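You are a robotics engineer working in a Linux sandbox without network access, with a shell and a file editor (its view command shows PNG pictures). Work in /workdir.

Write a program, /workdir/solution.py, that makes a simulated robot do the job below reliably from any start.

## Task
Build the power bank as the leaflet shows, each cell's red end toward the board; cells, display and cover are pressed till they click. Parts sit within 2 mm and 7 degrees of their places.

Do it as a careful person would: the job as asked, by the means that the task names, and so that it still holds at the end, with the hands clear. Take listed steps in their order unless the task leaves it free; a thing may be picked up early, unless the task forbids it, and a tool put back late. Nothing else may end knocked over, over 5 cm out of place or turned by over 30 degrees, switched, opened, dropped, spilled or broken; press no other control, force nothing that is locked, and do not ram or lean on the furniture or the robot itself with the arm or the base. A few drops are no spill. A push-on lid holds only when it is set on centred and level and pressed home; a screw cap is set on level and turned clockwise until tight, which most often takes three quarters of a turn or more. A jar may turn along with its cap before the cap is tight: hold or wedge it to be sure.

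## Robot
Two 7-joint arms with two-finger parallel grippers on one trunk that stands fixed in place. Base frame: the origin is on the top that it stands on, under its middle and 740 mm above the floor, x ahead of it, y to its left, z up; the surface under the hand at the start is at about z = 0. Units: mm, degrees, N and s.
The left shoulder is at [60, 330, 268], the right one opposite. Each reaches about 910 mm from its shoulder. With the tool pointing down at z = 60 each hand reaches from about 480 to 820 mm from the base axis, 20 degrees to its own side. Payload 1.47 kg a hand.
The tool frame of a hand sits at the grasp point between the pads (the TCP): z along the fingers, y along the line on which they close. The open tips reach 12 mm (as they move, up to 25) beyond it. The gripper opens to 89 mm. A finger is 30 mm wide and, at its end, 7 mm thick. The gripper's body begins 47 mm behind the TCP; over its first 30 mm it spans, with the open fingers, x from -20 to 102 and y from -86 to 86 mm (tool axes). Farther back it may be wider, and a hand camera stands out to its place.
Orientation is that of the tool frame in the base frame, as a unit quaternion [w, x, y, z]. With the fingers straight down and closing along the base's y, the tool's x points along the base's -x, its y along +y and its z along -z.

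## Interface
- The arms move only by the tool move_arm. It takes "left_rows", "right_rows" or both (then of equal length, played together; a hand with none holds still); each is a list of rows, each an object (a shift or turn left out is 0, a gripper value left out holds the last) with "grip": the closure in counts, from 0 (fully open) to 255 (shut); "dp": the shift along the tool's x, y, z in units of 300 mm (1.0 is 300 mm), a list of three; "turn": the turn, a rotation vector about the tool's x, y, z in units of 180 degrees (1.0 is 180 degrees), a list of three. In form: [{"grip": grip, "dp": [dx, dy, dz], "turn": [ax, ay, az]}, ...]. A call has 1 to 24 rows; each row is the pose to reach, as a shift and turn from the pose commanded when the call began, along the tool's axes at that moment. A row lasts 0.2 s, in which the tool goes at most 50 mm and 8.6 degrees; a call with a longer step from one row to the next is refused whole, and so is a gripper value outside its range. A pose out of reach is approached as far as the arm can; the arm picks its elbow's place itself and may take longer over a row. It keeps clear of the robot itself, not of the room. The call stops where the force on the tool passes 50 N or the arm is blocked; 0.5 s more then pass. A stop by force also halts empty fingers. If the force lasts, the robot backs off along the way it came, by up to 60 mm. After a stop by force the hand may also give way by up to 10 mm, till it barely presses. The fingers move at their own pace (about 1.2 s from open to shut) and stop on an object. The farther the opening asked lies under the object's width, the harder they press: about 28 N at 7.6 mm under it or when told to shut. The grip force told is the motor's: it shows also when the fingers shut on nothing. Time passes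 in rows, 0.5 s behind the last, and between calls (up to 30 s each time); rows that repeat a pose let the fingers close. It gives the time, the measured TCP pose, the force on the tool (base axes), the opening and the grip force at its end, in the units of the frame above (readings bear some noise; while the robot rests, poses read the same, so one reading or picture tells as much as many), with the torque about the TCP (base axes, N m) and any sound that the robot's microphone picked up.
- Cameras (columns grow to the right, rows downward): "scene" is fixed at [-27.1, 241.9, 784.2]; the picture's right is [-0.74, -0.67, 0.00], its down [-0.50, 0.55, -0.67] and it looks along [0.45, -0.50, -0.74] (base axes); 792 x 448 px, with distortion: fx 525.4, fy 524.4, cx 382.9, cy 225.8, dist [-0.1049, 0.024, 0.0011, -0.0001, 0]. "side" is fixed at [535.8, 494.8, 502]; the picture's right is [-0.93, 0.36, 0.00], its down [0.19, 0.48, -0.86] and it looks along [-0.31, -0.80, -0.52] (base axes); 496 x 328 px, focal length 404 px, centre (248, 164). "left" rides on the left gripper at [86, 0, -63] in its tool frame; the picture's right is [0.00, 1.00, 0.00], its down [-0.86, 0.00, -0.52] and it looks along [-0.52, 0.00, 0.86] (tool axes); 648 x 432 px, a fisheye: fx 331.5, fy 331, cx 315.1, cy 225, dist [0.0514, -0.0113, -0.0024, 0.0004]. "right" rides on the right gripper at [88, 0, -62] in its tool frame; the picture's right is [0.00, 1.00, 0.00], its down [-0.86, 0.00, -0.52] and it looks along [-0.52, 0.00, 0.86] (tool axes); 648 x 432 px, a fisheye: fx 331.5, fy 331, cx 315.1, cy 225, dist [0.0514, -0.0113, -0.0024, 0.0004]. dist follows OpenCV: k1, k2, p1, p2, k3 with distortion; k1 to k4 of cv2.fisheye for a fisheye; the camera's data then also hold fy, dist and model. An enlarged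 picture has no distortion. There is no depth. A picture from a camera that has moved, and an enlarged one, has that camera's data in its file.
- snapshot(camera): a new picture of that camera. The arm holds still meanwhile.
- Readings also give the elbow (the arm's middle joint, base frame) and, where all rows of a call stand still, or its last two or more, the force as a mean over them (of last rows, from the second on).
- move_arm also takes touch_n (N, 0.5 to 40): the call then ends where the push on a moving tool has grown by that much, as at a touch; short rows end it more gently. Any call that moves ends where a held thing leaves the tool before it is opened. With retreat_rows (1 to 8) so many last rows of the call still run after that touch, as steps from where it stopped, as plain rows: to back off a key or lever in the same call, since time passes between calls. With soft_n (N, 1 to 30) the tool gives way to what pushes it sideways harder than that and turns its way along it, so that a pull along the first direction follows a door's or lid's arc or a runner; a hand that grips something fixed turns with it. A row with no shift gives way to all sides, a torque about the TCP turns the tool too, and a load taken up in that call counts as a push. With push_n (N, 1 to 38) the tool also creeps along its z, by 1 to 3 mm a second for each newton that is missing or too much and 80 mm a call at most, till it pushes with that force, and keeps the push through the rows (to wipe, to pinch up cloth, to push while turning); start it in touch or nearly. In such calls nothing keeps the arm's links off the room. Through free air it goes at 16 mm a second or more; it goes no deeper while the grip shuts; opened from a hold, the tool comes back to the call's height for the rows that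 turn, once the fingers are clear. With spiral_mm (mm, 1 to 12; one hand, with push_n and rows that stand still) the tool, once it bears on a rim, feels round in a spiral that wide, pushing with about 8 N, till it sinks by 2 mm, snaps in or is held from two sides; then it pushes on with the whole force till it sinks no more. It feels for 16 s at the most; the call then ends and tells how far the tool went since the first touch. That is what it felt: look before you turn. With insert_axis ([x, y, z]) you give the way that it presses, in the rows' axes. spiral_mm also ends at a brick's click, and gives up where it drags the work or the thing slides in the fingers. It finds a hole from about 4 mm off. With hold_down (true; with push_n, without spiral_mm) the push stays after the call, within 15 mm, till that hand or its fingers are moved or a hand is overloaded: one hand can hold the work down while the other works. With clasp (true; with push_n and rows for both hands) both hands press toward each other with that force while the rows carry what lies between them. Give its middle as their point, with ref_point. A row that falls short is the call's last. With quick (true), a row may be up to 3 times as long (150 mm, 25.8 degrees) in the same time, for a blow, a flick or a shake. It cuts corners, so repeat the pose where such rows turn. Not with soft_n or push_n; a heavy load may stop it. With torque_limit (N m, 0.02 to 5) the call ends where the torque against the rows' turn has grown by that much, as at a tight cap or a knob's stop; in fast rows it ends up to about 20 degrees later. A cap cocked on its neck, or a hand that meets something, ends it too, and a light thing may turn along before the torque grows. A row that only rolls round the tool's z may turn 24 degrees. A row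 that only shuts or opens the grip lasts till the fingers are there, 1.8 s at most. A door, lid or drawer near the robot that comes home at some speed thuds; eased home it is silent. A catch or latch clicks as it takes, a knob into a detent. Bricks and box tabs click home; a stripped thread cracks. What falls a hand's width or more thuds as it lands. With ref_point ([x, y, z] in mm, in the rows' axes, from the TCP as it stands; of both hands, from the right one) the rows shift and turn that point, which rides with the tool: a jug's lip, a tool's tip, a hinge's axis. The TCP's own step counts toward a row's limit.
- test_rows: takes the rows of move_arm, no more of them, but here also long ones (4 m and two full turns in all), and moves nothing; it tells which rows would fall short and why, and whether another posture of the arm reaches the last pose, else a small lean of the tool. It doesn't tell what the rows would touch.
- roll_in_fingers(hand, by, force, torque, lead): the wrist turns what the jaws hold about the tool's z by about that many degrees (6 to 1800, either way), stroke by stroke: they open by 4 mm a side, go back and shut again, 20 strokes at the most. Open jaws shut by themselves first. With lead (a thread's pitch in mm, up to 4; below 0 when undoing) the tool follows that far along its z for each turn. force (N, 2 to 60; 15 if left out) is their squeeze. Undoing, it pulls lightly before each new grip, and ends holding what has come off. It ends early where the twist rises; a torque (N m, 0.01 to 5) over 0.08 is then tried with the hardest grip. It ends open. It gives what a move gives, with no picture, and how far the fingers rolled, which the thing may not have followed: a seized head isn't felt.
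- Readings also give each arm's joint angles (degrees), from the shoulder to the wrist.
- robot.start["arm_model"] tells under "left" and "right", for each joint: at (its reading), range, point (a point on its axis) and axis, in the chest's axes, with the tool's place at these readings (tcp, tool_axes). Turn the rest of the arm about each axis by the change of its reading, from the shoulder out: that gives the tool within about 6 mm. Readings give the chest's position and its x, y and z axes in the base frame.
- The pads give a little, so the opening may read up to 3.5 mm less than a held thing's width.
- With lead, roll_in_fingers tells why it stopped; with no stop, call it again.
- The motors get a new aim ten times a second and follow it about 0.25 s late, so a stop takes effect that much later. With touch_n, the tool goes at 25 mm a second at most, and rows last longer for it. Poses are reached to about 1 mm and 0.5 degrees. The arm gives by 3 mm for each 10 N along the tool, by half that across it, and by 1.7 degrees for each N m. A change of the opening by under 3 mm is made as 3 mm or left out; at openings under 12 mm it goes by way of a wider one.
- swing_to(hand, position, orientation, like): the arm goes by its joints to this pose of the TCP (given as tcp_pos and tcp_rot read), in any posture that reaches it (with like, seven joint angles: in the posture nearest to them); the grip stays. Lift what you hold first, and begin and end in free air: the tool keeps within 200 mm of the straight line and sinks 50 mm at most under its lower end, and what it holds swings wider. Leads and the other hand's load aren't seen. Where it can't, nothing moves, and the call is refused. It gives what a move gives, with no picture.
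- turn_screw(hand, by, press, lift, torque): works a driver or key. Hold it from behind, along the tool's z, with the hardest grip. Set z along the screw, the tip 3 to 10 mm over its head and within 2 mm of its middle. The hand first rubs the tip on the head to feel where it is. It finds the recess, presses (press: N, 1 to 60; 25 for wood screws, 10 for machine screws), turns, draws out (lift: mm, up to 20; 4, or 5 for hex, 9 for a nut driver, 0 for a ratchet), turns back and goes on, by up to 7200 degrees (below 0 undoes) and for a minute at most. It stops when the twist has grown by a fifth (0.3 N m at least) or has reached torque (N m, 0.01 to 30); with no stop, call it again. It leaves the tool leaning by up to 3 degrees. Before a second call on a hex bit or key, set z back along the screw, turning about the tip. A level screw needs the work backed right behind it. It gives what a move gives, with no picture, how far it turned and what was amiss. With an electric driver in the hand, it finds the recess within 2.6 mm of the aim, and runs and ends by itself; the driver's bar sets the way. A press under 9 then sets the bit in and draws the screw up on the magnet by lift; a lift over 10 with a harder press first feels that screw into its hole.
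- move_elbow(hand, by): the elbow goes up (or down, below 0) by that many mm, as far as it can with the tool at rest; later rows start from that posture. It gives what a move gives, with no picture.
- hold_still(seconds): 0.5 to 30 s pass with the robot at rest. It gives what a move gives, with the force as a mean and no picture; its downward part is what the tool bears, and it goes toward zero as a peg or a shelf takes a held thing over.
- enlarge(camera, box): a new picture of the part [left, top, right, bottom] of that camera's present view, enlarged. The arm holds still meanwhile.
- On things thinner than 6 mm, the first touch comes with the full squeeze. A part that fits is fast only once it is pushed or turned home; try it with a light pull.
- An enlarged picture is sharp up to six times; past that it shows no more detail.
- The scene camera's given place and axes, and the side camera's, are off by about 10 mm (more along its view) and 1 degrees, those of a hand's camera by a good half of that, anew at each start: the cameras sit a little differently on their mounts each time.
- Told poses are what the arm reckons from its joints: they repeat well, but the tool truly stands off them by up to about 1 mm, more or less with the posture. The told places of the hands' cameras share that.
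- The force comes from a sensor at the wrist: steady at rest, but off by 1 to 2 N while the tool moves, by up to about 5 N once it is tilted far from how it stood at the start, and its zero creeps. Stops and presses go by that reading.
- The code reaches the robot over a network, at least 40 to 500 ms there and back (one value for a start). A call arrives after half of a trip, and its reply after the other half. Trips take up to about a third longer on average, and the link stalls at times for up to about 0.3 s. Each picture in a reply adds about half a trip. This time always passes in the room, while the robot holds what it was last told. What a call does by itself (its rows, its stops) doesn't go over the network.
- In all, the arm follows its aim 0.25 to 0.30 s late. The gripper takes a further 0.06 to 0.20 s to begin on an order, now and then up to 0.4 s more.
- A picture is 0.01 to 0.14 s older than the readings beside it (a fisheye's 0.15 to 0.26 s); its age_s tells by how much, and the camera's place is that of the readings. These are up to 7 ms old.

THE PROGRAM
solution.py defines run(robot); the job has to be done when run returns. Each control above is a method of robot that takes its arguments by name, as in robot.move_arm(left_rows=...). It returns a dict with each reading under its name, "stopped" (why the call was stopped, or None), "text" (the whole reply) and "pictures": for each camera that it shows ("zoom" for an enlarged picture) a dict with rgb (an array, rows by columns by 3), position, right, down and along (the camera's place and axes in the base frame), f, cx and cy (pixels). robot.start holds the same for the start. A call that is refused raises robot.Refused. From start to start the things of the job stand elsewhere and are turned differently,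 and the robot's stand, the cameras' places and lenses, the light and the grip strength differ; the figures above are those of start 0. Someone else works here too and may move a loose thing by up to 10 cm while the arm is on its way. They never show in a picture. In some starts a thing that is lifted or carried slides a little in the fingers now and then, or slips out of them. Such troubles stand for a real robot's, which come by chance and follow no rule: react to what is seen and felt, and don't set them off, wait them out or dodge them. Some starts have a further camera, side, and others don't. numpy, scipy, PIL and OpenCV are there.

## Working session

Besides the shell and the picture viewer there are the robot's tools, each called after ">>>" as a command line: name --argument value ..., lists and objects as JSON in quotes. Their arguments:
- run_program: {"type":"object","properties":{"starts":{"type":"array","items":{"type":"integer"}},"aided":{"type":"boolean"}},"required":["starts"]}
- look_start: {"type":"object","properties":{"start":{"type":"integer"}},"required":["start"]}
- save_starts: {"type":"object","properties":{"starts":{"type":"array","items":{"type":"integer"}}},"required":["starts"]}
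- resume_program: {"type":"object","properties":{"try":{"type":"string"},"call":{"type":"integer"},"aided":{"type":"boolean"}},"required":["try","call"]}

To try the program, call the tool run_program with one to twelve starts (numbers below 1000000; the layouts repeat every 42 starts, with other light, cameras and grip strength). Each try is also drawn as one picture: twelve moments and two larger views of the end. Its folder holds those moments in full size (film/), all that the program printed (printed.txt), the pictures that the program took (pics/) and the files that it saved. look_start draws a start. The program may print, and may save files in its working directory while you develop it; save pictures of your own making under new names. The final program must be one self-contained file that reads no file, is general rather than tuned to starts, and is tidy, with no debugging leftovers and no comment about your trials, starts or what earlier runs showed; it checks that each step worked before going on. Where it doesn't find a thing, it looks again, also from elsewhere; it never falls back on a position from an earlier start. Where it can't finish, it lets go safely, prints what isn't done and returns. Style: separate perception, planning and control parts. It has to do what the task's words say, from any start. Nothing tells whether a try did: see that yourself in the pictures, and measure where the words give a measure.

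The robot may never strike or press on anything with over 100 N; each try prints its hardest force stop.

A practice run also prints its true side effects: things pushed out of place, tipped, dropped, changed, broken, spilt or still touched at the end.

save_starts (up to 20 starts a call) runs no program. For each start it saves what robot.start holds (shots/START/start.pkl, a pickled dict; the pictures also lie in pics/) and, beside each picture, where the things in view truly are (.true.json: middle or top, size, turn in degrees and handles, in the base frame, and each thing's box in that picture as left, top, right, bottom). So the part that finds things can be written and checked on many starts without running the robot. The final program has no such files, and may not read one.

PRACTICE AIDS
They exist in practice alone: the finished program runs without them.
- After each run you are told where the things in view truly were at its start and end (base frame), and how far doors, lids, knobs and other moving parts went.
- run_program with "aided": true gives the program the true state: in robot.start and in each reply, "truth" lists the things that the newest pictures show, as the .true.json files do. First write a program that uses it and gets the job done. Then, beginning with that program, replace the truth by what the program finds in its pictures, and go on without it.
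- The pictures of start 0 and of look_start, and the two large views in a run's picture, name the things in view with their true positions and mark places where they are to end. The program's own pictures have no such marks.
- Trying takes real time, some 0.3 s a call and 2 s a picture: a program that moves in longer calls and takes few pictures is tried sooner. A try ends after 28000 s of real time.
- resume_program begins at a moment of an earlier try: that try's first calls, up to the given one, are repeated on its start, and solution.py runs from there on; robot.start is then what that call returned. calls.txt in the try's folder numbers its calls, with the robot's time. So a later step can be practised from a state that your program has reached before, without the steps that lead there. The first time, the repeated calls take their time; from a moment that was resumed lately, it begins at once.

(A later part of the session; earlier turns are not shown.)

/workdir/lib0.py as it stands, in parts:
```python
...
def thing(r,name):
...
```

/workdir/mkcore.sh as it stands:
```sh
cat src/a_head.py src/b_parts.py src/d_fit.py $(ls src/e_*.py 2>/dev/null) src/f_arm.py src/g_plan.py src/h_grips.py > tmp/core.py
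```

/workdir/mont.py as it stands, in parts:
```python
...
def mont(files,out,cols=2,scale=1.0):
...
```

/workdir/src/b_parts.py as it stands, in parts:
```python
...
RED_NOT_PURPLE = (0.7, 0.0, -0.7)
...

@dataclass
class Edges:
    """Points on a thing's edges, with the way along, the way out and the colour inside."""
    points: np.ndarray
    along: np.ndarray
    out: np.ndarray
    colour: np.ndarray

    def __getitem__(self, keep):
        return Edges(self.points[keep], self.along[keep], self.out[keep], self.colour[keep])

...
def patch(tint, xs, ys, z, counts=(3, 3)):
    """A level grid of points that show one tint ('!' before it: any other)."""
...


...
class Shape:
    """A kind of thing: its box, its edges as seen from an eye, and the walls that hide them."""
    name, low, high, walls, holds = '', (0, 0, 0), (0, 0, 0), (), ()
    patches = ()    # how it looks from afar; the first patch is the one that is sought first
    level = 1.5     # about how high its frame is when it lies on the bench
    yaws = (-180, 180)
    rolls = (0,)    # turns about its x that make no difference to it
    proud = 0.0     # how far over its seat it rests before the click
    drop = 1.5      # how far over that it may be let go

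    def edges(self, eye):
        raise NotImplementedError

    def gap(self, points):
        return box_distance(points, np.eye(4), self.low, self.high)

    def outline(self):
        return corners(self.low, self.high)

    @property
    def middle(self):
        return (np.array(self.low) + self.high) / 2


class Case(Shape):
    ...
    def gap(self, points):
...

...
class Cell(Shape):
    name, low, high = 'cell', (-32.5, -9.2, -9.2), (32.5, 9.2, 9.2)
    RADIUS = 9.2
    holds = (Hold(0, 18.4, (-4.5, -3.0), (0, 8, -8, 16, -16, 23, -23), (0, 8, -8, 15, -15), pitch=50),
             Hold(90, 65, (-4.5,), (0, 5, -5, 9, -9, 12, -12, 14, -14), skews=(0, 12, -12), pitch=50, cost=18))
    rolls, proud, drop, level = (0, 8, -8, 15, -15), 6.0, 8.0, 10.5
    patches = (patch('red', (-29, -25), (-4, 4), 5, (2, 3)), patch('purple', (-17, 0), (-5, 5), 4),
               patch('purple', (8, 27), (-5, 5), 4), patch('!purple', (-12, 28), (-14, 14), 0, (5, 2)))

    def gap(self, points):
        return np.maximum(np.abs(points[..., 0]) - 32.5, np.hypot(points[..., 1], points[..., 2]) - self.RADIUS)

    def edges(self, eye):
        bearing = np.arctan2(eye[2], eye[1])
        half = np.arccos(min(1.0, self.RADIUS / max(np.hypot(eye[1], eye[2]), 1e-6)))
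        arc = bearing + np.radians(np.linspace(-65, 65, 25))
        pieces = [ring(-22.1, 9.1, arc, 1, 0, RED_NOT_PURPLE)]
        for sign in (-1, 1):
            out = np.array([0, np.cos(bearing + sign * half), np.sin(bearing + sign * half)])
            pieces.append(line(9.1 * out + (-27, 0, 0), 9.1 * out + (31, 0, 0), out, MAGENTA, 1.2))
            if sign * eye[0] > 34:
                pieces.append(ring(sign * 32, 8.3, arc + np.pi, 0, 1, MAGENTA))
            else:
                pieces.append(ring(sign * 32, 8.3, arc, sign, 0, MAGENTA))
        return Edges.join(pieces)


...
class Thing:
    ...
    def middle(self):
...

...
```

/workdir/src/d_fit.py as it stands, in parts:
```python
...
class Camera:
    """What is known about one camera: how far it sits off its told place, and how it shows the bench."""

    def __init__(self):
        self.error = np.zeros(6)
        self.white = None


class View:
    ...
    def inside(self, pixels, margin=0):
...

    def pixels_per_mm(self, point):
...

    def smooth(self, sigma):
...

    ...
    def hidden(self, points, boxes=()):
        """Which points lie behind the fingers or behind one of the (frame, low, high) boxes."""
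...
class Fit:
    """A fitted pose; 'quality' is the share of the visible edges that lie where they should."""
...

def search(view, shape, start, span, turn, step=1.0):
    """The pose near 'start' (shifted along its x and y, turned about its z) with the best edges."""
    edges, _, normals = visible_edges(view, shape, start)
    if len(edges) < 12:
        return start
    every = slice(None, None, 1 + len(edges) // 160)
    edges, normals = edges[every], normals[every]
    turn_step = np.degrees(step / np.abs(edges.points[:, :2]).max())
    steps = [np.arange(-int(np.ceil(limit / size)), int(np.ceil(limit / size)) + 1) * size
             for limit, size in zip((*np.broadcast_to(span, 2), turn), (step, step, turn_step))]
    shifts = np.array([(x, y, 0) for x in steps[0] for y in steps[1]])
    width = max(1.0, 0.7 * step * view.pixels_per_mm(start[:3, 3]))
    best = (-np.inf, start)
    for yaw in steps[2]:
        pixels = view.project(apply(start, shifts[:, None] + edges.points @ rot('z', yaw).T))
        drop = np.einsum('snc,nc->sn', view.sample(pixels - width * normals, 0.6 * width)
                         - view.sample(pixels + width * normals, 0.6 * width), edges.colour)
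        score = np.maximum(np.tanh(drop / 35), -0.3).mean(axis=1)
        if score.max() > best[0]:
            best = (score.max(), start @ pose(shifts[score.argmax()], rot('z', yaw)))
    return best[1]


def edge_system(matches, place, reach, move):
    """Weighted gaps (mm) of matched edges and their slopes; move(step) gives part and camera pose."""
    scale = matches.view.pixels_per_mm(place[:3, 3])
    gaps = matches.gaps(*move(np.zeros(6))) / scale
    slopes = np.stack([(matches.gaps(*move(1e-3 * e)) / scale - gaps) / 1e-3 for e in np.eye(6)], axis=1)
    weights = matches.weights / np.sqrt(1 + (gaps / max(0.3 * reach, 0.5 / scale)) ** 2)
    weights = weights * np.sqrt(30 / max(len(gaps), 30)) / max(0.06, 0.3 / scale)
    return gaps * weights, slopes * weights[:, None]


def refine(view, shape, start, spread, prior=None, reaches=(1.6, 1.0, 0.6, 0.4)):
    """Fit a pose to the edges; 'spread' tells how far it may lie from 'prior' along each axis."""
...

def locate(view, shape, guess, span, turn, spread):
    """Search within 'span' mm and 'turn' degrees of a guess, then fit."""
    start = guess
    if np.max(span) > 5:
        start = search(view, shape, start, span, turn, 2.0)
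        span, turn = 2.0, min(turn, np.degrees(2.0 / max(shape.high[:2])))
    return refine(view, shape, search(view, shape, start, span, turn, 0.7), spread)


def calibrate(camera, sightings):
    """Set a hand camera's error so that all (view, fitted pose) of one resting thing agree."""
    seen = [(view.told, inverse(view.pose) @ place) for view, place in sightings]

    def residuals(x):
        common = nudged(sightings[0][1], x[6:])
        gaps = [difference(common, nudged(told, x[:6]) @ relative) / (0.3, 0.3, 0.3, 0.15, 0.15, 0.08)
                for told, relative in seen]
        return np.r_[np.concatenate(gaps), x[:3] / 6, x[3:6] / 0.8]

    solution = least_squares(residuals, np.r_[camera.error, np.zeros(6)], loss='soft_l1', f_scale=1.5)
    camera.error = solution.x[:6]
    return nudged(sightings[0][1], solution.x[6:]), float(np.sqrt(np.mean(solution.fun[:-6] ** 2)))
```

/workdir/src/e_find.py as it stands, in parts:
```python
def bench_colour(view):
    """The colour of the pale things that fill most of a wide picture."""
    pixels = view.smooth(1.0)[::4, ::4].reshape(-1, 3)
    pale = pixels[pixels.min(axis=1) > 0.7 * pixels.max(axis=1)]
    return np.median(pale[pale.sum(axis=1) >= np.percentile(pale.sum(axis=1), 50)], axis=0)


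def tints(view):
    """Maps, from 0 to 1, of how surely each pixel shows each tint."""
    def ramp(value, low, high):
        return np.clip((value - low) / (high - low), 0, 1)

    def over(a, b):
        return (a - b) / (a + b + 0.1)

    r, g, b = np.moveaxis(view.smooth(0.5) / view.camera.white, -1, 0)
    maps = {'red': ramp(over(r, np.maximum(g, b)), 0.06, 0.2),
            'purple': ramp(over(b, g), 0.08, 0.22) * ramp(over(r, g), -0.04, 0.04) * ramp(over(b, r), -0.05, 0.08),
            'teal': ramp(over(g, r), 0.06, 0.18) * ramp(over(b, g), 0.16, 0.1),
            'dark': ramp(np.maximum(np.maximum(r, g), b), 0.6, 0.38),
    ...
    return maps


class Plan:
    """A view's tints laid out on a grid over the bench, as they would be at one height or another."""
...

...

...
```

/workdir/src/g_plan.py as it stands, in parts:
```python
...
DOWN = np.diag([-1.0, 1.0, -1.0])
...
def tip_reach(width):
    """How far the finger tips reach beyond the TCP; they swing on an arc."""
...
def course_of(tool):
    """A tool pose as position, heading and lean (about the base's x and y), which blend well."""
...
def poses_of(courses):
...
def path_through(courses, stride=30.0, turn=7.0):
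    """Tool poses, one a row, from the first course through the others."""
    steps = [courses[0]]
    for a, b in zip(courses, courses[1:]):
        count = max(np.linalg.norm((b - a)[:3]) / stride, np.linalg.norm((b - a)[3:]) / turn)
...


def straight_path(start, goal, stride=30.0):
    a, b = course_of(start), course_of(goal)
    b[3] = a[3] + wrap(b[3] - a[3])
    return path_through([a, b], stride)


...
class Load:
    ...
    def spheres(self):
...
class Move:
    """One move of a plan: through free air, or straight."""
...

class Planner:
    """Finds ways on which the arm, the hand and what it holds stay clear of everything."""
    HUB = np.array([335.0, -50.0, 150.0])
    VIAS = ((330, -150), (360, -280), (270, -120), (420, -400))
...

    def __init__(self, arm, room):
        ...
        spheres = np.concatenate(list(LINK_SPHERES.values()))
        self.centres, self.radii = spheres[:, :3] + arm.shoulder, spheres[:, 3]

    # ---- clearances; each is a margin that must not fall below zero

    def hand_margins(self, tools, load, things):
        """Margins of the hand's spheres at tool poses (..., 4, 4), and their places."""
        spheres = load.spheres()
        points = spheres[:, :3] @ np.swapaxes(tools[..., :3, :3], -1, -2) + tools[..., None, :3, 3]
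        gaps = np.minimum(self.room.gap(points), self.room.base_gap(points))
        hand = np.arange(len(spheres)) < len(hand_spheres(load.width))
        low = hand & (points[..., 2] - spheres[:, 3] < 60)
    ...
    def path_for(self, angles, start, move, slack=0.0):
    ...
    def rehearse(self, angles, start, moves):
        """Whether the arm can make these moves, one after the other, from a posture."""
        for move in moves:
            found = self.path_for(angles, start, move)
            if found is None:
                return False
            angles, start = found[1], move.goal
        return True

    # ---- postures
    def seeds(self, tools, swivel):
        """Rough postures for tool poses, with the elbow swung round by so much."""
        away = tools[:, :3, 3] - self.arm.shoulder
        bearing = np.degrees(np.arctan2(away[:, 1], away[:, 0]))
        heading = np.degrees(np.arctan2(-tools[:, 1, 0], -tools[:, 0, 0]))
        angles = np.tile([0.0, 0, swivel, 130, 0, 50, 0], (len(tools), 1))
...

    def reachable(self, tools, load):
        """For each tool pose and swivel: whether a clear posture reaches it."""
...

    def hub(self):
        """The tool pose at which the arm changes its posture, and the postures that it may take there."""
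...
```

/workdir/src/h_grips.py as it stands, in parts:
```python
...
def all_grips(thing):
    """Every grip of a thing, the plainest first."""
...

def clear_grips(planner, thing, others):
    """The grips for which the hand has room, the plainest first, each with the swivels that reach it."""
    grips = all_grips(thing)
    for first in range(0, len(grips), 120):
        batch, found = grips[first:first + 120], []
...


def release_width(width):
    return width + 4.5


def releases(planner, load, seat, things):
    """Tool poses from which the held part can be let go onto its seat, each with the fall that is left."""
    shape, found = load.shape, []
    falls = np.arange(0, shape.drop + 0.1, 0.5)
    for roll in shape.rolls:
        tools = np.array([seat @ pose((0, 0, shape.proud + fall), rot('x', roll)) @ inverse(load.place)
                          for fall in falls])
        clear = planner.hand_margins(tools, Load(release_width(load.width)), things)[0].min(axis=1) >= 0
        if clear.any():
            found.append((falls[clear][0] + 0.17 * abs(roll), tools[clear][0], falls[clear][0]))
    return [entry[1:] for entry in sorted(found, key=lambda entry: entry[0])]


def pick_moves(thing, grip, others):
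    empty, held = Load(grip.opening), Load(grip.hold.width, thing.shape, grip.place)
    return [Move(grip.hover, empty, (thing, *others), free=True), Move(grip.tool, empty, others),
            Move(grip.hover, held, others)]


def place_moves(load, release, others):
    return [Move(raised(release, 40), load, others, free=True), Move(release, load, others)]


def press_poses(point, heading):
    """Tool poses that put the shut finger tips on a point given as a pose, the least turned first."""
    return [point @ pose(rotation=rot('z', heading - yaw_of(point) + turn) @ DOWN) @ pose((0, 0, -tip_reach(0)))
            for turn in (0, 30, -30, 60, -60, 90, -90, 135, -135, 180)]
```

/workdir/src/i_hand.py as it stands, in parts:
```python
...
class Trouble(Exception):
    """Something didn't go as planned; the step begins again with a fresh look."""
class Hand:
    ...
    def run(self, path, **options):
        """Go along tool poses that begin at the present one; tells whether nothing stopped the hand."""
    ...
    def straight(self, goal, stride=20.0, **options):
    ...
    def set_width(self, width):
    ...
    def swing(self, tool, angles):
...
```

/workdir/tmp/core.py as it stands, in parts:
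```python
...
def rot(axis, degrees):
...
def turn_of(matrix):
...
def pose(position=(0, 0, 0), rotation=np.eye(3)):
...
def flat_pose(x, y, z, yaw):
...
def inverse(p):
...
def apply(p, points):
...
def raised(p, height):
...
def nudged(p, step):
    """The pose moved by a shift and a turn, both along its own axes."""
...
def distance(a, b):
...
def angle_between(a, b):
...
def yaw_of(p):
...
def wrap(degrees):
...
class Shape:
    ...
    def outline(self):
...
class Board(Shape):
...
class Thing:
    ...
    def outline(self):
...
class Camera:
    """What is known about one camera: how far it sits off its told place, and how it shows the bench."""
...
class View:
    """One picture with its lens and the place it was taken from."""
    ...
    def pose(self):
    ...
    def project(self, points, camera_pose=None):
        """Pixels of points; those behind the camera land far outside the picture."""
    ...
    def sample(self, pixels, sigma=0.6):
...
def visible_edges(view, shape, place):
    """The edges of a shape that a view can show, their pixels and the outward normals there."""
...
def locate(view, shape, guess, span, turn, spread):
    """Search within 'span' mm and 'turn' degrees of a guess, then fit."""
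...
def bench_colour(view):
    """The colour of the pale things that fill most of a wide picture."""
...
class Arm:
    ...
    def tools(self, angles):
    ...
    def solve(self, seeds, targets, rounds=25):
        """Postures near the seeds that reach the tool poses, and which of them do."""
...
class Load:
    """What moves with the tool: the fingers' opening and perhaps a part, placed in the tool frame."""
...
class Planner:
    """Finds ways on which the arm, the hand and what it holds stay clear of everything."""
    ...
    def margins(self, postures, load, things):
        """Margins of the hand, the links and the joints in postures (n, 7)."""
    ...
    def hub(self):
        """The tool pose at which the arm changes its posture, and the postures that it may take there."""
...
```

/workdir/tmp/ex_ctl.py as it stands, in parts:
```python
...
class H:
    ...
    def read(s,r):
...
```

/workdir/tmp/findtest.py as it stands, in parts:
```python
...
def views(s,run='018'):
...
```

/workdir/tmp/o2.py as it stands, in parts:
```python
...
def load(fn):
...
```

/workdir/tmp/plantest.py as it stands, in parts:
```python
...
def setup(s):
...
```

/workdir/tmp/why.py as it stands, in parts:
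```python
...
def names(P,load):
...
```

```bash
cd /workdir && cat > tmp/bview.py <<'EOF'
import sys; sys.path.insert(0,'.'); sys.path.insert(0,'tmp')
from core import *
import pickle
from mont import mont
np.set_printoptions(precision=2,suppress=True,linewidth=200)
def draw(v,sh,pl,crop=True,size=420,gamma=0.6):
    im=(255*(v.rgb[...,::-1]/255.)**gamma).astype(np.uint8).copy()
    u=v.project(apply(pl,sh.outline())); c=(u.min(0)+u.max(0))/2; h=(u.max(0)-u.min(0)).max()/2*1.15 if crop else 324
    if not crop: c=v.size/2; h=v.size.max()/2
    k=size/(2*h); M=np.array([[k,0,size/2-k*c[0]],[0,k,size/2-k*c[1]]]); im=cv2.warpAffine(im,M,(size,size),flags=cv2.INTER_CUBIC)
    e,px,n=visible_edges(v,sh,pl)
    for p in px: cv2.circle(im,tuple(np.round((p*k+M[:,2])*16).astype(int).tolist()),12,(0,255,255),-1,cv2.LINE_AA,4)
    return im
def old():
    S=pickle.load(open('runs/006_start23/data.pkl','rb'))[1][1:]; cam=Camera(); cam.error=np.array([0.96,2.54,3.45,-0.14,0.03,0.18])
    return [View(s[4],cam) for s in S]
if __name__=='__main__':
    V=old(); ims=[]
    for i in range(24,29):
        f=locate(V[i],Board(),flat_pose(288,98,10,-104.7),3,5,(5,5,4,2,3,10)); print(i,f.quality,f.count,f.pose[:3,3],turn_of(rot('z',104.7)@f.pose[:3,:3])); ims.append(draw(V[i],Board(),f.pose))
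    err,case,T,log=pickle.load(open('runs/009_start23/state.pkl','rb')); cam=V[0].camera
    print(len(log),[(np.round(l[1][:3,3]),l[2]) for l in log[-8:]])
    for p,tp,w in log[-4:]:
        ims.append(cv2.resize((255*(p['rgb'][...,::-1]/255.)**.6).astype(np.uint8),(420,420)))
    mont(ims,'tmp/a.png',3,1)
EOF
python3 tmp/bview.py
```

```text
24 1.0 166 [288.17  99.44   7.2 ] [ 0.44 -1.26 -1.69]
25 1.0 166 [287.33  99.78   6.88] [ 0.59 -1.6  -1.74]
26 1.0 166 [287.38  99.96   7.56] [ 0.28 -1.   -1.69]
27 1.0 166 [285.41 101.08   4.91] [-3.   -2.65  0.35]
28 0.9261363636363636 176 [286.27  99.07   5.96] [ 0.24  0.28 -1.05]
8 [(array([288., 100.,  72.]), 50.0), (array([287., 101.,  35.]), 36.0), (array([287., 101.,  75.]), 36.0), (array([362., -62.,  76.]), 35.5), (array([362., -62.,  76.]), 35.5), (array([361., -61.,  44.]), 36.0), (array([361., -61.,  38.]), 36.0), (array([361., -62.,  70.]), 44.0)]
```

View /workdir/tmp/a.png

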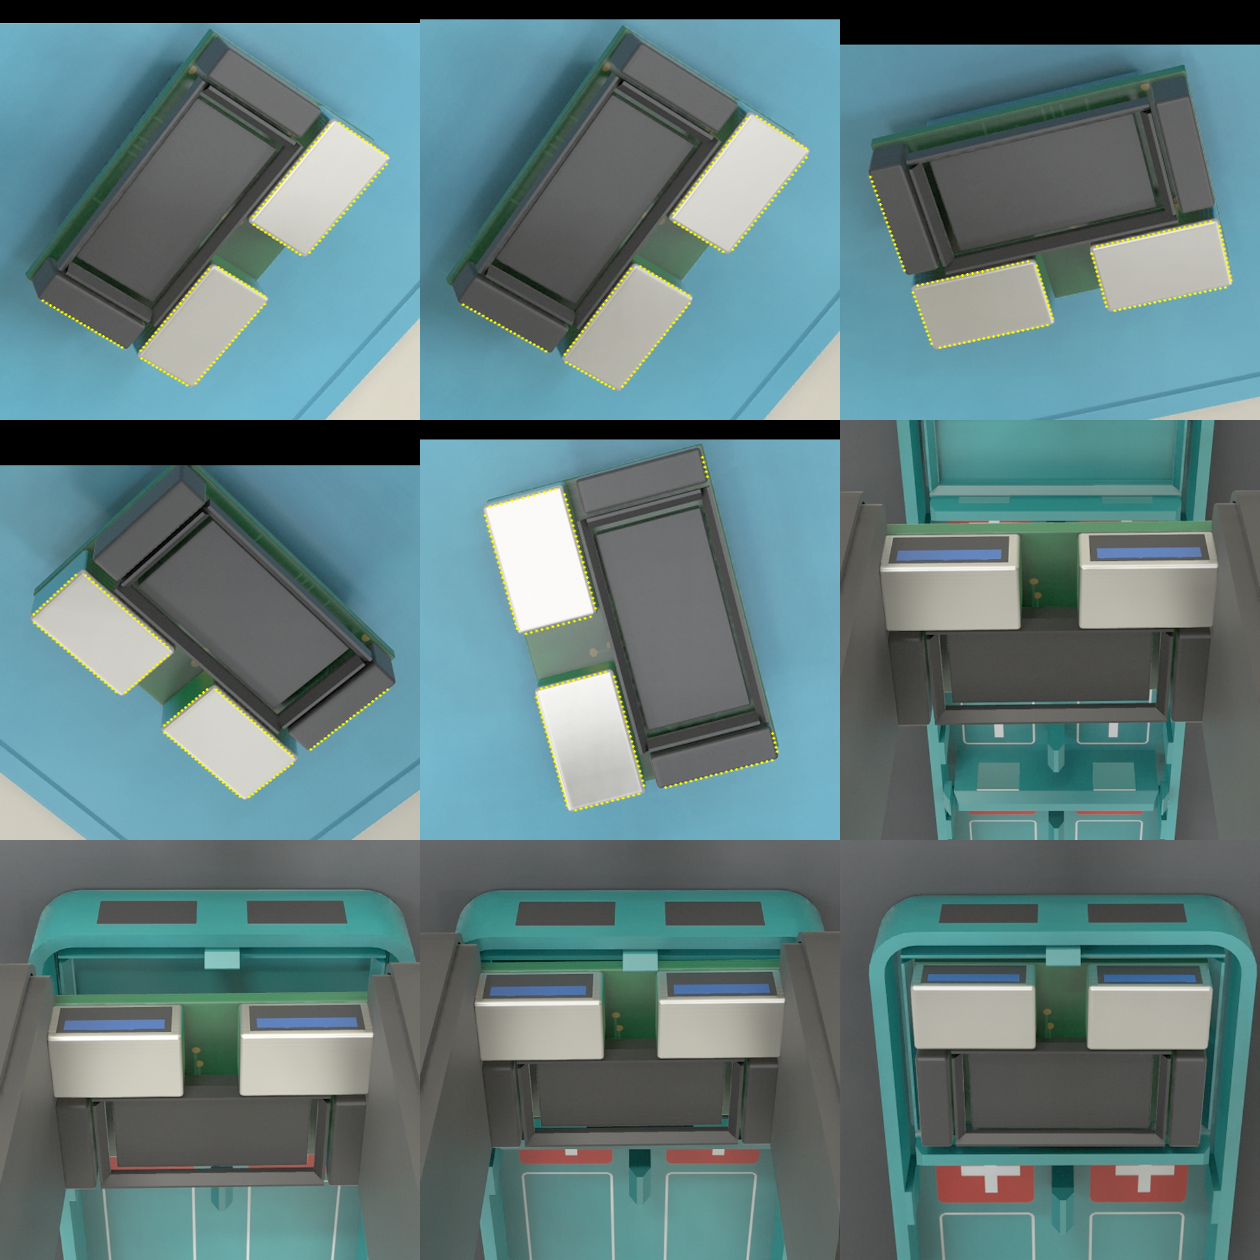

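```bash
cd /workdir && cat > tmp/hubdev.py <<'EOF'
import sys; sys.path.insert(0,'.'); sys.path.insert(0,'tmp')
from why import *
for z in (150,100):
  Planner.HUB=np.array([335.,-50,z])
  d,P,T=setup(16); tool,Q=P.hub(); L=Load(88); N=names(P,L); print(np.round(Q))
  for i in range(5):
    for j in range(i):
        qs=np.linspace(Q[i],Q[j],21); t=P.arm.tools(qs); m=P.margins(qs,L,()); print(i,j,'dev',np.abs(t[:,:3,3]-tool[:3,3]).max(0),N[m.min(0).argmin()],m.min().round())
import pickle
from findtest import views
V=views(0); print([bench_colour(v) for v in V[2:4]])
p=np.array([[400,-20,0.],[420,-200,3],[330,-50,0]])
for v in V[2:4]: print(v.sample(v.project(p),2))
EOF
python3 tmp/hubdev.py
```

```text
[[ 30.  -9.  15. 140.   3.  49.  -2.]
 [ 66.  -9. -20. 140.  -4.  49.   3.]
 [ -5. -13.  49. 140.  13.  50. -10.]
 [101. -14. -54. 140. -15.  50.  12.]
 [-28. -26.  71. 138.  31.  55. -24.]]
1 0 dev [0.5 0.4 2.8] J4 37.0
2 0 dev [0.2 1.3 5.2] J4 37.0
2 1 dev [ 1.   3.3 15.1] J4 37.0
3 0 dev [ 4.   0.9 17.2] wall link3 #14 12.0
3 1 dev [1.6 0.2 6.2] wall link3 #14 12.0
3 2 dev [ 4.8  3.6 36.5] wall link3 #14 11.0
4 0 dev [ 0.5  6.1 29.9] J4 37.0
4 1 dev [ 1.5 10.5 52.2] wall link3 #14 34.0
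4 2 dev [0.1 1.1 8.7] J4 37.0
4 3 dev [ 1.5 10.8 81.9] wall link3 #14 -1.0
[[ 31.  -3.  15. 143.   1.  39.  -1.]
 [ 66.  -3. -20. 143.  -1.  39.   1.]
 [ -5.  -4.  50. 143.   5.  39.  -3.]
 [101.  -4. -55. 143.  -6.  39.   4.]
 [-36. -16.  82. 142.  23.  42. -18.]]
1 0 dev [0.2 0.2 0.8] J4 34.0
2 0 dev [0.3 0.6 1.6] J4 34.0
2 1 dev [0.9 1.7 4.5] J4 34.0
3 0 dev [2.1 1.  5.2] J4 34.0
3 1 dev [0.8 0.3 2. ] J4 34.0
3 2 dev [ 3.3  2.9 11.1] J4 34.0
4 0 dev [ 2.9  9.1 25.6] J4 34.0
4 1 dev [ 3.6 14.7 38.9] J4 34.0
4 2 dev [ 1.6  3.1 11.1] J4 34.0
4 3 dev [ 5.1 19.  53.2] J4 34.0
[array([176. , 173.2, 160. ], dtype=float32), array([159.6, 159.6, 151.9], dtype=float32)]
[[193.2 190.8 173.1]
 [178.2 177.9 170.2]
 [ 57.9  59.5  60.1]]
[[173.1 170.7 155.8]
 [160.6 161.  153.9]
 [ 49.7  50.8  51.3]]
```

```bash
cd /workdir && python3 - <<'EOF'
s=open('src/g_plan.py').read()
s=s.replace("HUB = np.array([335.0, -50.0, 150.0])","HUB = np.array([335.0, -50.0, 100.0])")
s=s.replace('''        self.centres, self.radii = spheres[:, :3] + arm.shoulder, spheres[:, 3]
''','''        self.centres, self.radii = spheres[:, :3] + arm.shoulder, spheres[:, 3]
        # At the hub the arm can change its posture while the hand stays nearly in place.
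        hub = poses_of(np.r_[self.HUB, 180 + self.bearing(self.HUB), 0, 0])
        self.hub = hub[0]
        self.hub_postures = [arm.solve(self.seeds(hub, swivel), hub)[0][0] for swivel in self.SWIVELS]

    def bearing(self, points):
        away = np.asarray(points)[..., :2] - self.arm.shoulder[:2]
        return np.degrees(np.arctan2(away[..., 1], away[..., 0]))
''')
s=s.replace('''        """Whether the arm can make these moves, one after the other, from a posture."""
        for move in moves:
            found = self.path_for(angles, start, move)
            if found is None:
                return False
            angles, start = found[1], move.goal
        return True
''','''        """The posture after these moves, made one after the other; None if the arm can't make them."""
        for move in moves:
            found = self.path_for(angles, start, move)
            if found is None:
                return None
            angles, start = found[1], move.goal
        return angles
''')
s=s.replace('''        away = tools[:, :3, 3] - self.arm.shoulder
        bearing = np.degrees(np.arctan2(away[:, 1], away[:, 0]))
        heading''','''        bearing = self.bearing(tools[:, :3, 3])
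        heading''')
i=s.index('    def hub(self):')
s=s[:i]+'''    def beginnings(self, here, swivels):
        """Where a plan may begin: as the arm stands, or at the hub in one of the given swivels."""
        return [here, *(Beginning(angles, self.hub, True) for angles in itertools.compress(self.hub_postures, swivels))]

    def first_possible(self, here, choices):
        """The beginning and the index of the first list of moves that can be made, else None."""
        swivels = [self.reachable(moves[-1].goal[None], moves[-1].load)[0] for moves in choices]
        for stay in (True, False):
            for index, moves in enumerate(choices):
                for begin in self.beginnings(here, swivels[index]) if swivels[index].any() else ():
                    if begin.swing != stay and self.rehearse(begin.angles, begin.tool, moves) is not None:
                        return begin, index
        return None
'''
s=s.replace('''class Planner:
''','''@dataclass
class Beginning:
    """The posture from which a plan begins, and whether the arm has to swing into it first."""
    angles: np.ndarray
    tool: np.ndarray
    swing: bool = False


class Planner:
''')
open('src/g_plan.py','w').write(s)

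s=open('src/h_grips.py').read()
i=s.index('def release_width')
s=s[:i]+'''def release_width(width):
    return width + 4.5


def seat_releases(planner, load, seat, things):
    """Tool poses from which the held part can be let go onto its seat, the gentlest first."""
    shape, found = load.shape, []
    falls = np.arange(0, shape.drop + 0.1, 0.5)
    for roll in shape.rolls:
        tools = np.array([seat @ pose((0, 0, shape.proud + fall), rot('x', roll)) @ inverse(load.place)
                          for fall in falls])
        clear = planner.hand_margins(tools, Load(release_width(load.width)), things)[0].min(axis=1) >= 0
        if clear.any():
            found.append((falls[clear][0] + 0.5 * abs(roll), tools[clear][0]))
    return [tool for _, tool in sorted(found, key=lambda entry: entry[0])]


def free_places(planner, shape, things, yaws, ground):
    """Poses at which a part could lie well in reach and well apart from the rest; on even ground first."""
    spots = np.mgrid[200:430:20, -330:-30:20].reshape(2, -1).T
    radii = np.linalg.norm(spots - planner.arm.shoulder[:2], axis=1)
    footprint = patch('', (shape.low[0] - 4, shape.high[0] + 4), (shape.low[1] - 12, shape.high[1] + 12), 0, (13, 5))[1]
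    found = []
    for (x, y), yaw in itertools.product(spots[(radii > 260) & (radii < 430)], yaws):
        place = flat_pose(x, y, 1.5 - shape.low[2], yaw)
        points = apply(place, footprint)
        if planner.room.gap(points).min() > 70 and all(thing.gap(points).min() > 12 for thing in things):
            found.append((ground.roughness(points), place))
    return [place for _, place in sorted(found, key=lambda entry: entry[0])]


def pick_moves(thing, grip, others):
    empty, held = Load(grip.opening), Load(grip.hold.width, thing.shape, grip.place)
    return [Move(grip.hover, empty, (thing, *others), free=True), Move(grip.tool, empty, others),
            Move(grip.hover, held, others)]


def place_moves(load, release, others):
    return [Move(raised(release, 40), load, others, free=True), Move(release, load, others)]


@dataclass
class Transfer:
    begin: Beginning
    grip: Grip
    release: np.ndarray


def plan_transfer(planner, here, thing, others, releases, limit=np.inf):
    """A way to take a thing and bring it to one of releases(load), by a grip that costs at most 'limit'."""
    tried = []
    for grip, swivels in clear_grips(planner, thing, others, limit):
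        if sum(angle_between(grip.tool, tool) < 1 for tool in tried) >= 2:
            continue
        load = Load(grip.hold.width, thing.shape, grip.place)
        goals = releases(load)[:12]
        if len(goals):
            goals = list(itertools.compress(goals, planner.reachable(np.array(goals), load).any(axis=1)))[:3]
        if not goals:
            continue
        for begin in planner.beginnings(here, swivels):
            angles = planner.rehearse(begin.angles, begin.tool, pick_moves(thing, grip, others))
            for goal in goals if angles is not None else ():
                if planner.rehearse(angles, grip.hover, place_moves(load, goal, others)) is not None:
                    return Transfer(begin, grip, goal)
        tried.append(grip.tool)
        if len(tried) > 30:
            break
    return None


def press_poses(point, heading):
    """Tool poses that put the shut finger tips on a point given as a pose, the least turned first."""
    return [point @ pose(rotation=rot('z', heading - yaw_of(point) + turn) @ DOWN) @ pose((0, 0, -tip_reach(0)))
            for turn in (0, 30, -30, 60, -60, 90, -90, 135, -135, 180)]


def look_pose(mount, point, distance_mm, heading, pitch=0.0, roll=0.0):
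    """The tool pose from which the camera (at 'mount' in the tool frame) has a point in its middle."""
    rotation = rot('z', heading) @ DOWN @ rot('y', pitch) @ rot('x', roll)
    return pose(point - rotation @ apply(mount, (0, 0, distance_mm)), rotation)


def vantage(planner, bearing, radius, height, pitch):
    """A tool pose high over the bench, with the camera on the side away from the arm's base."""
    x, y, _ = planner.arm.shoulder + rot('z', bearing) @ (radius, 0, 0)
    return pose((x, y, height), rot('z', bearing + 180) @ DOWN @ rot('y', pitch))
'''
s=s.replace('''def clear_grips(planner, thing, others):''','''def clear_grips(planner, thing, others, limit=np.inf):''').replace("    grips = all_grips(thing)\n","    grips = [grip for grip in all_grips(thing) if grip.cost <= limit]\n")
open('src/h_grips.py','w').write(s)

s=open('src/e_find.py').read()
s=s.replace("view.smooth(0.5) / view.camera.white","view.smooth(0.5) / bench_colour(view)")
s=s.replace('''"""The colour of the pale things that fill most of a wide picture."""''','''"""The colour of the bench and the other pale things in a picture."""''')
s=s.replace('''    pale = pixels[pixels.min(axis=1) > 0.7 * pixels.max(axis=1)]
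    return np.median(pale[pale.sum(axis=1) >= np.percentile(pale.sum(axis=1), 50)], axis=0)
''','''    paleness = pixels.min(axis=1)
    low, high = np.percentile(paleness, (70, 92))
    return np.maximum(np.median(pixels[(paleness >= low) & (paleness <= high)], axis=0), 1)
''')
s=s.replace('class Plan:','class TintMap:')
s+='''

class Ground:
    """The wide pictures of the bench, which tell where it is plain and so probably even."""

    def __init__(self):
        self.views = []

    def roughness(self, points):
        spreads = [1.0]
        for view in self.views:
            pixels = view.project(points)
            if view.inside(pixels, 5).all() and not view.hidden(points).any():
                greys = view.sample(pixels[:, None], 1.0)[:, 0].mean(axis=1)
                spreads.append(np.ptp(greys) / (greys.mean() + 30))
        return round(min(spreads), 1)


def red_end_first(view, place):
    """Whether the end of a cell at its -x is the redder one."""
    ends = apply(place, [[(sign * x, y, 5) for x in (25, 27, 29) for y in (-3, 0, 3)] for sign in (-1, 1)])
    redness = view.sample(view.project(ends), 1.0) @ RED_NOT_PURPLE
    seen = view.inside(view.project(ends)) & ~view.hidden(ends)
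    return all(np.median(values[shown]) * sign > 0 for values, shown, sign in zip(redness, seen, (1, -1)) if shown.any())
'''
open('src/e_find.py','w').write(s)

s=open('src/d_fit.py').read()
s=s.replace('''        self.white = None
''','').replace('''"""What is known about one camera: how far it sits off its told place, and how it shows the bench."""''','''"""What is known about one camera: how far it truly sits off its told place."""''')
i=s.index('def search('); j=s.index('def edge_system')
s=s[:i]+'''def search(view, shape, start, span, turn, step, axis):
    """The pose near 'start' with the best edges: turned about one of its axes, shifted along the others."""
    edges, _, normals = visible_edges(view, shape, start)
    if len(edges) < 12:
        return start
    every = slice(None, None, 1 + len(edges) // 160)
    edges, normals = edges[every], normals[every]
    across = np.delete(np.eye(3), axis, axis=0)
    turn_step = np.degrees(step / np.abs(edges.points @ across.T).max())
    offsets, angles = (np.arange(-int(np.ceil(limit / size)), int(np.ceil(limit / size)) + 1) * size
                       for limit, size in ((span, step), (turn, turn_step)))
    shifts = np.array(list(itertools.product(offsets, offsets))) @ across
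    width = max(1.0, 0.7 * step * view.pixels_per_mm(start[:3, 3]))
    best = (-np.inf, start)
    for angle in angles:
        rotation = rot('xyz'[axis], angle)
        pixels = view.project(apply(start, shifts[:, None] + edges.points @ rotation.T))
        drop = np.einsum('snc,nc->sn', view.sample(pixels - width * normals, 0.6 * width)
                         - view.sample(pixels + width * normals, 0.6 * width), edges.colour)
        score = np.maximum(np.tanh(drop / 35), -0.3).mean(axis=1)
        score -= 0.03 * (np.sum(shifts ** 2, axis=1) / max(span, step) ** 2 + (angle / max(turn, turn_step)) ** 2)
        if score.max() > best[0]:
            best = (score.max(), start @ pose(shifts[score.argmax()], rotation))
    return best[1]


'''+s[j:]
i=s.index('def locate('); j=s.index('def calibrate')
s=s[:i]+'''def locate(view, shape, guess, span, turn, spread=None, axis=2):
    """Search within 'span' mm and 'turn' degrees of a guess, then fit."""
    if view is None:
        return Fit(guess, 0.0, 0)
    start = guess
    if span > 5:
        start = search(view, shape, start, span, turn, 2.0, axis)
        span, turn = 2.0, min(turn, np.degrees(2.0 / max(shape.high[:2])))
    start = search(view, shape, start, span, turn, 0.7, axis)
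    return refine(view, shape, start, shape.spread if spread is None else spread)


'''+s[j:]
open('src/d_fit.py','w').write(s)

s=open('src/b_parts.py').read()
s=s.replace('''    yaws = (-180, 180)
''','''    spread = (6, 6, 4, 1.5, 1.5, 10)    # how far off a guess of its pose may be, along and about each axis
    yaws = (-180, 180)
''',1)
s=s.replace('''    rolls, proud, drop, level = (0, 8, -8, 15, -15), 6.0, 8.0, 10.5
''','''    rolls, proud, drop, level = (0, 8, -8, 15, -15), 6.0, 8.0, 10.5
    spread = (6, 6, 4, 0.01, 4, 10)
''')
open('src/b_parts.py','w').write(s)

s=open('src/i_hand.py').read()
s+='''

class Pilot:
    """Moves the working hand along planned ways and knows what it holds."""

    def __init__(self, hand, planner):
        self.hand, self.planner = hand, planner
        self.held = None

    @property
    def load(self):
        return self.held or Load(self.hand.width)

    @property
    def here(self):
        return Beginning(self.hand.angles, self.hand.pose)

    def make(self, move):
        hand = self.hand
        found = (self.planner.path_for(hand.angles, hand.pose, move)
                 or self.planner.path_for(hand.angles, hand.pose, move, slack=5))
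        if found is None:
            raise Trouble('there is no clear way')
        if not hand.run(found[0]):
            raise Trouble(hand.stopped or 'the arm fell short')

    def begin(self, begin, things):
        if begin.swing:
            self.make(Move(begin.tool, self.load, things, free=True))
            self.hand.swing(begin.tool, begin.angles)

    def go_to_any(self, goals, things):
        """Go through free air to the first of these tool poses that can be reached; tells whether one could."""
        choices = [[Move(goal, self.load, things, free=True)] for goal in goals]
        found = self.planner.first_possible(self.here, choices)
        if found:
            self.begin(found[0], things)
            self.make(choices[found[1]][0])
        return found is not None

    def feel_to(self, goal, force, stride=2.0):
        """Go straight toward a pose until something is touched; tells how many mm are left."""
        self.hand.straight(goal, stride, touch_n=force)
        return distance(self.hand.pose, goal) if self.hand.stopped else 0.0

    def back_off(self, length=45.0):
        """Draw the hand back: along the fingers if it is empty, straight up if it holds something."""
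        hand = self.hand
        goal = raised(hand.pose, length) if self.held else nudged(hand.pose, (0, 0, -length, 0, 0, 0))
        hand.straight(goal, 12.0)

    def holds(self, width):
        return -3.5 < self.hand.width - width < 2.0

    def take(self, thing, grip):
        """From the hover pose: go down round the thing, shut the fingers on it and lift it."""
        hand, near = self.hand, nudged(grip.tool, (0, 0, -20, 0, 0, 0))
        if not hand.run(path_through(courses_through(hand.pose, grip.hover, near), 15.0)):
            raise Trouble(hand.stopped or 'the arm fell short')
        if self.feel_to(grip.tool, 4.0, 2.5) > 2.5:
            raise Trouble(f'the fingers met something on the way to the {thing.shape.name}')
        hand.set_width(grip.hold.width - 9)
        if not self.holds(grip.hold.width):
            shut = hand.width
            hand.set_width(grip.opening)
            raise Trouble(f'the fingers shut at {shut:.0f} mm, not on the {thing.shape.name}')
        self.held = Load(grip.hold.width, thing.shape, grip.place)
        hand.straight(grip.hover, 10.0)
        self.check_hold()

    def check_hold(self):
        if self.held and not self.holds(self.held.width):
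            name, self.held = self.held.shape.name, None
            raise Trouble(f'the {name} slipped out of the fingers')

    def let_go(self):
        """Open the fingers a little and draw them back; gives the pose at which the part was left."""
        place = self.hand.pose @ self.held.place
        self.hand.set_width(release_width(self.held.width))
        self.held = None
        self.back_off()
        return place
'''
open('src/i_hand.py','w').write(s)
s=open('src/g_plan.py').read()
s=s.replace('''def straight_path(start, goal, stride=30.0):
    a, b = course_of(start), course_of(goal)
    b[3] = a[3] + wrap(b[3] - a[3])
    return path_through([a, b], stride)
''','''def courses_through(*tools):
    """The courses of tool poses, each reached from the last by the shorter turn."""
    courses = np.array([course_of(tool) for tool in tools])
    courses[:, 3] = np.unwrap(courses[:, 3], period=360)
    return courses


def straight_path(start, goal, stride=30.0):
    return path_through(courses_through(start, goal), stride)
''')
s=s.replace("for a, b in zip(courses, courses[1:]):","for a, b in zip(courses[:-1], courses[1:]):")
open('src/g_plan.py','w').write(s)
EOF
python3 -c "import numpy, scipy, cv2,sys; print(numpy.__version__, scipy.__version__, cv2.__version__, sys.version)"; cat runs/011_start23/printed.txt | head -40; grep -h "heard\|SOUND" -r runs/01[0-3]*/printed.txt | head
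```

```text
2.3.5 1.16.1 4.12.0 3.13.15 (main, Aug  5 2026, 12:25:43) [GCC 15.3.0]
cell q=0.99 n=171 [ 263.85 -170.17    9.12] yaw -93.95 tilt 0.08 
18.0 28.0 [ 0.4 -1.1 -0.3]
held1 q=0.95 n=96 [ 264.26 -170.26   63.59] yaw -93.64 tilt 0.17 [-0.14  0.31 -0.23  0.   -0.25  0.31]
case q=0.62 n=432 [ 363.06 -135.39    2.36] yaw -90.38 tilt 0.08 [-0.63  1.4   0.49  0.    0.02 -0.48]
above [  0.04  -0.31 -14.62   0.2   -0.24   0.09]
down True [-0.31 -0.45 -6.12  0.2  -0.24  0.09] [-0.3 -0.8 -1. ]
opened 22.0 [-0.3 -0.9 -0.2]
   | []
set q=0.86 n=171 [ 351.74 -115.03   19.18] yaw -90.42 tilt 0.05 [ 0.49 -0.39  5.61 -0.   -0.09 -0.05]
press 3 [-0.32  0.89 -6.42  0.04 -0.06 -0.38] [ 0.2 -0.7  0.6]
SOUND heard snap
press 8 [-0.43  1.29 -0.62  0.04 -0.06 -0.38] [ 0.1 -0.3  1. ]
press 15 [-0.53  1.49 -0.52  0.21 -0.06 -0.38] [-0.7 -0.9  2. ]
press 25 [-0.32  1.79 -0.51  0.04 -0.06 -0.38] [ 0.2 -0.5  1.9]
seated q=0.79 n=171 [ 352.12 -115.91   12.28] yaw -90.29 tilt 1.28 [ 1.39 -0.02 -1.3  -0.   -1.34  0.09]
   truth purple cell [182.0, -104.0, 9.0] -38.0 0 [0.0, 18.0]
   truth purple cell [255.0, -258.0, 9.0] 15.0 162 [-2.0, 21.0]
   truth purple cell [353.0, -116.0, 14.0] -90.0 21 [2.0, 26.0]
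   truth purple cell [436.0, -391.0, 11.0] -151.0 7 [-1.0, 23.0]
   truth cell mat [384.0, -332.0, 4.0] -97.0 0 [0.0, 8.0]
   truth power bank case [363.0, -137.0, 10.0] -91.0 0 [3.0, 16.0]
cell q=0.99 n=171 [ 181.86 -102.32    8.82] yaw -38.18 tilt 0.08 
18.0 27.8 [-0.1 -0.6  0.2]
held1 q=0.92 n=104 [ 182.09 -101.69   63.99] yaw -37.85 tilt 0.28 [-0.07  1.25  0.37 -0.   -0.36  0.33]
case q=0.46 n=423 [ 362.9  -135.94    2.16] yaw -90.61 tilt 0.08 [ 0.55 -0.16 -0.2   0.02 -0.01 -0.23]
above [ -0.21  -0.89 -15.31  -0.23   0.52  -0.17]
down False [  0.18  -0.1  -12.11  -0.23   0.52  -0.17] [-0.2 -1.  -0.6]
opened 22.0 [ 1.2 -0.8  0.5]
   | []
set q=0.87 n=171 [ 373.52 -114.72   21.08] yaw -90.59 tilt 0.15 [-0.54 -0.64  7.7  -0.    0.09  0.01]
press 3 [-0.2   0.09 -6.8  -0.1  -0.05 -0.12] [ 0.  -0.9 -0.2]
press 8 [ 0.01  0.79 -5.4  -0.1  -0.05 -0.12] [-0.2 -0.5  0.2]
SOUND heard snap
press 15 [-0.2   0.88 -0.5  -0.1  -0.05 -0.12] [-0.3 -0.7  1.7]
press 25 [-0.3   0.58 -0.3  -0.1  -0.05 -0.12] [-1.8 -1.2  3.1]
seated q=0.74 n=171 [ 374.   -114.82   13.36] yaw -90.72 tilt 0.59 [-0.44 -0.16 -0.03  0.   -0.64 -0.12]
   truth purple cell [374.0, -116.0, 14.0] -91.0 19 [2.0, 25.0]
   truth purple cell [255.0, -258.0, 9.0] 15.0 162 [-2.0, 21.0]
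   truth purple cell [352.0, -116.0, 14.0] -91.0 22 [2.0, 26.0]
   truth purple cell [436.0, -391.0, 11.0] -151.0 7 [-1.0, 23.0]
SOUND heard snap
   | ["right joints allow a turn about the tool's z of: [220.0, -170.0]", 'heard: snap', "stopped in row 6 (right hand): the force on the tool changed by as much as was asked; the commanded pose now lies on the row's line, as far along as the tool got"] ["right joints allow a turn about the tool's z of", 'heard']
SOUND heard snap
SOUND heard snap
SOUND heard snap
SOUND heard snap
```

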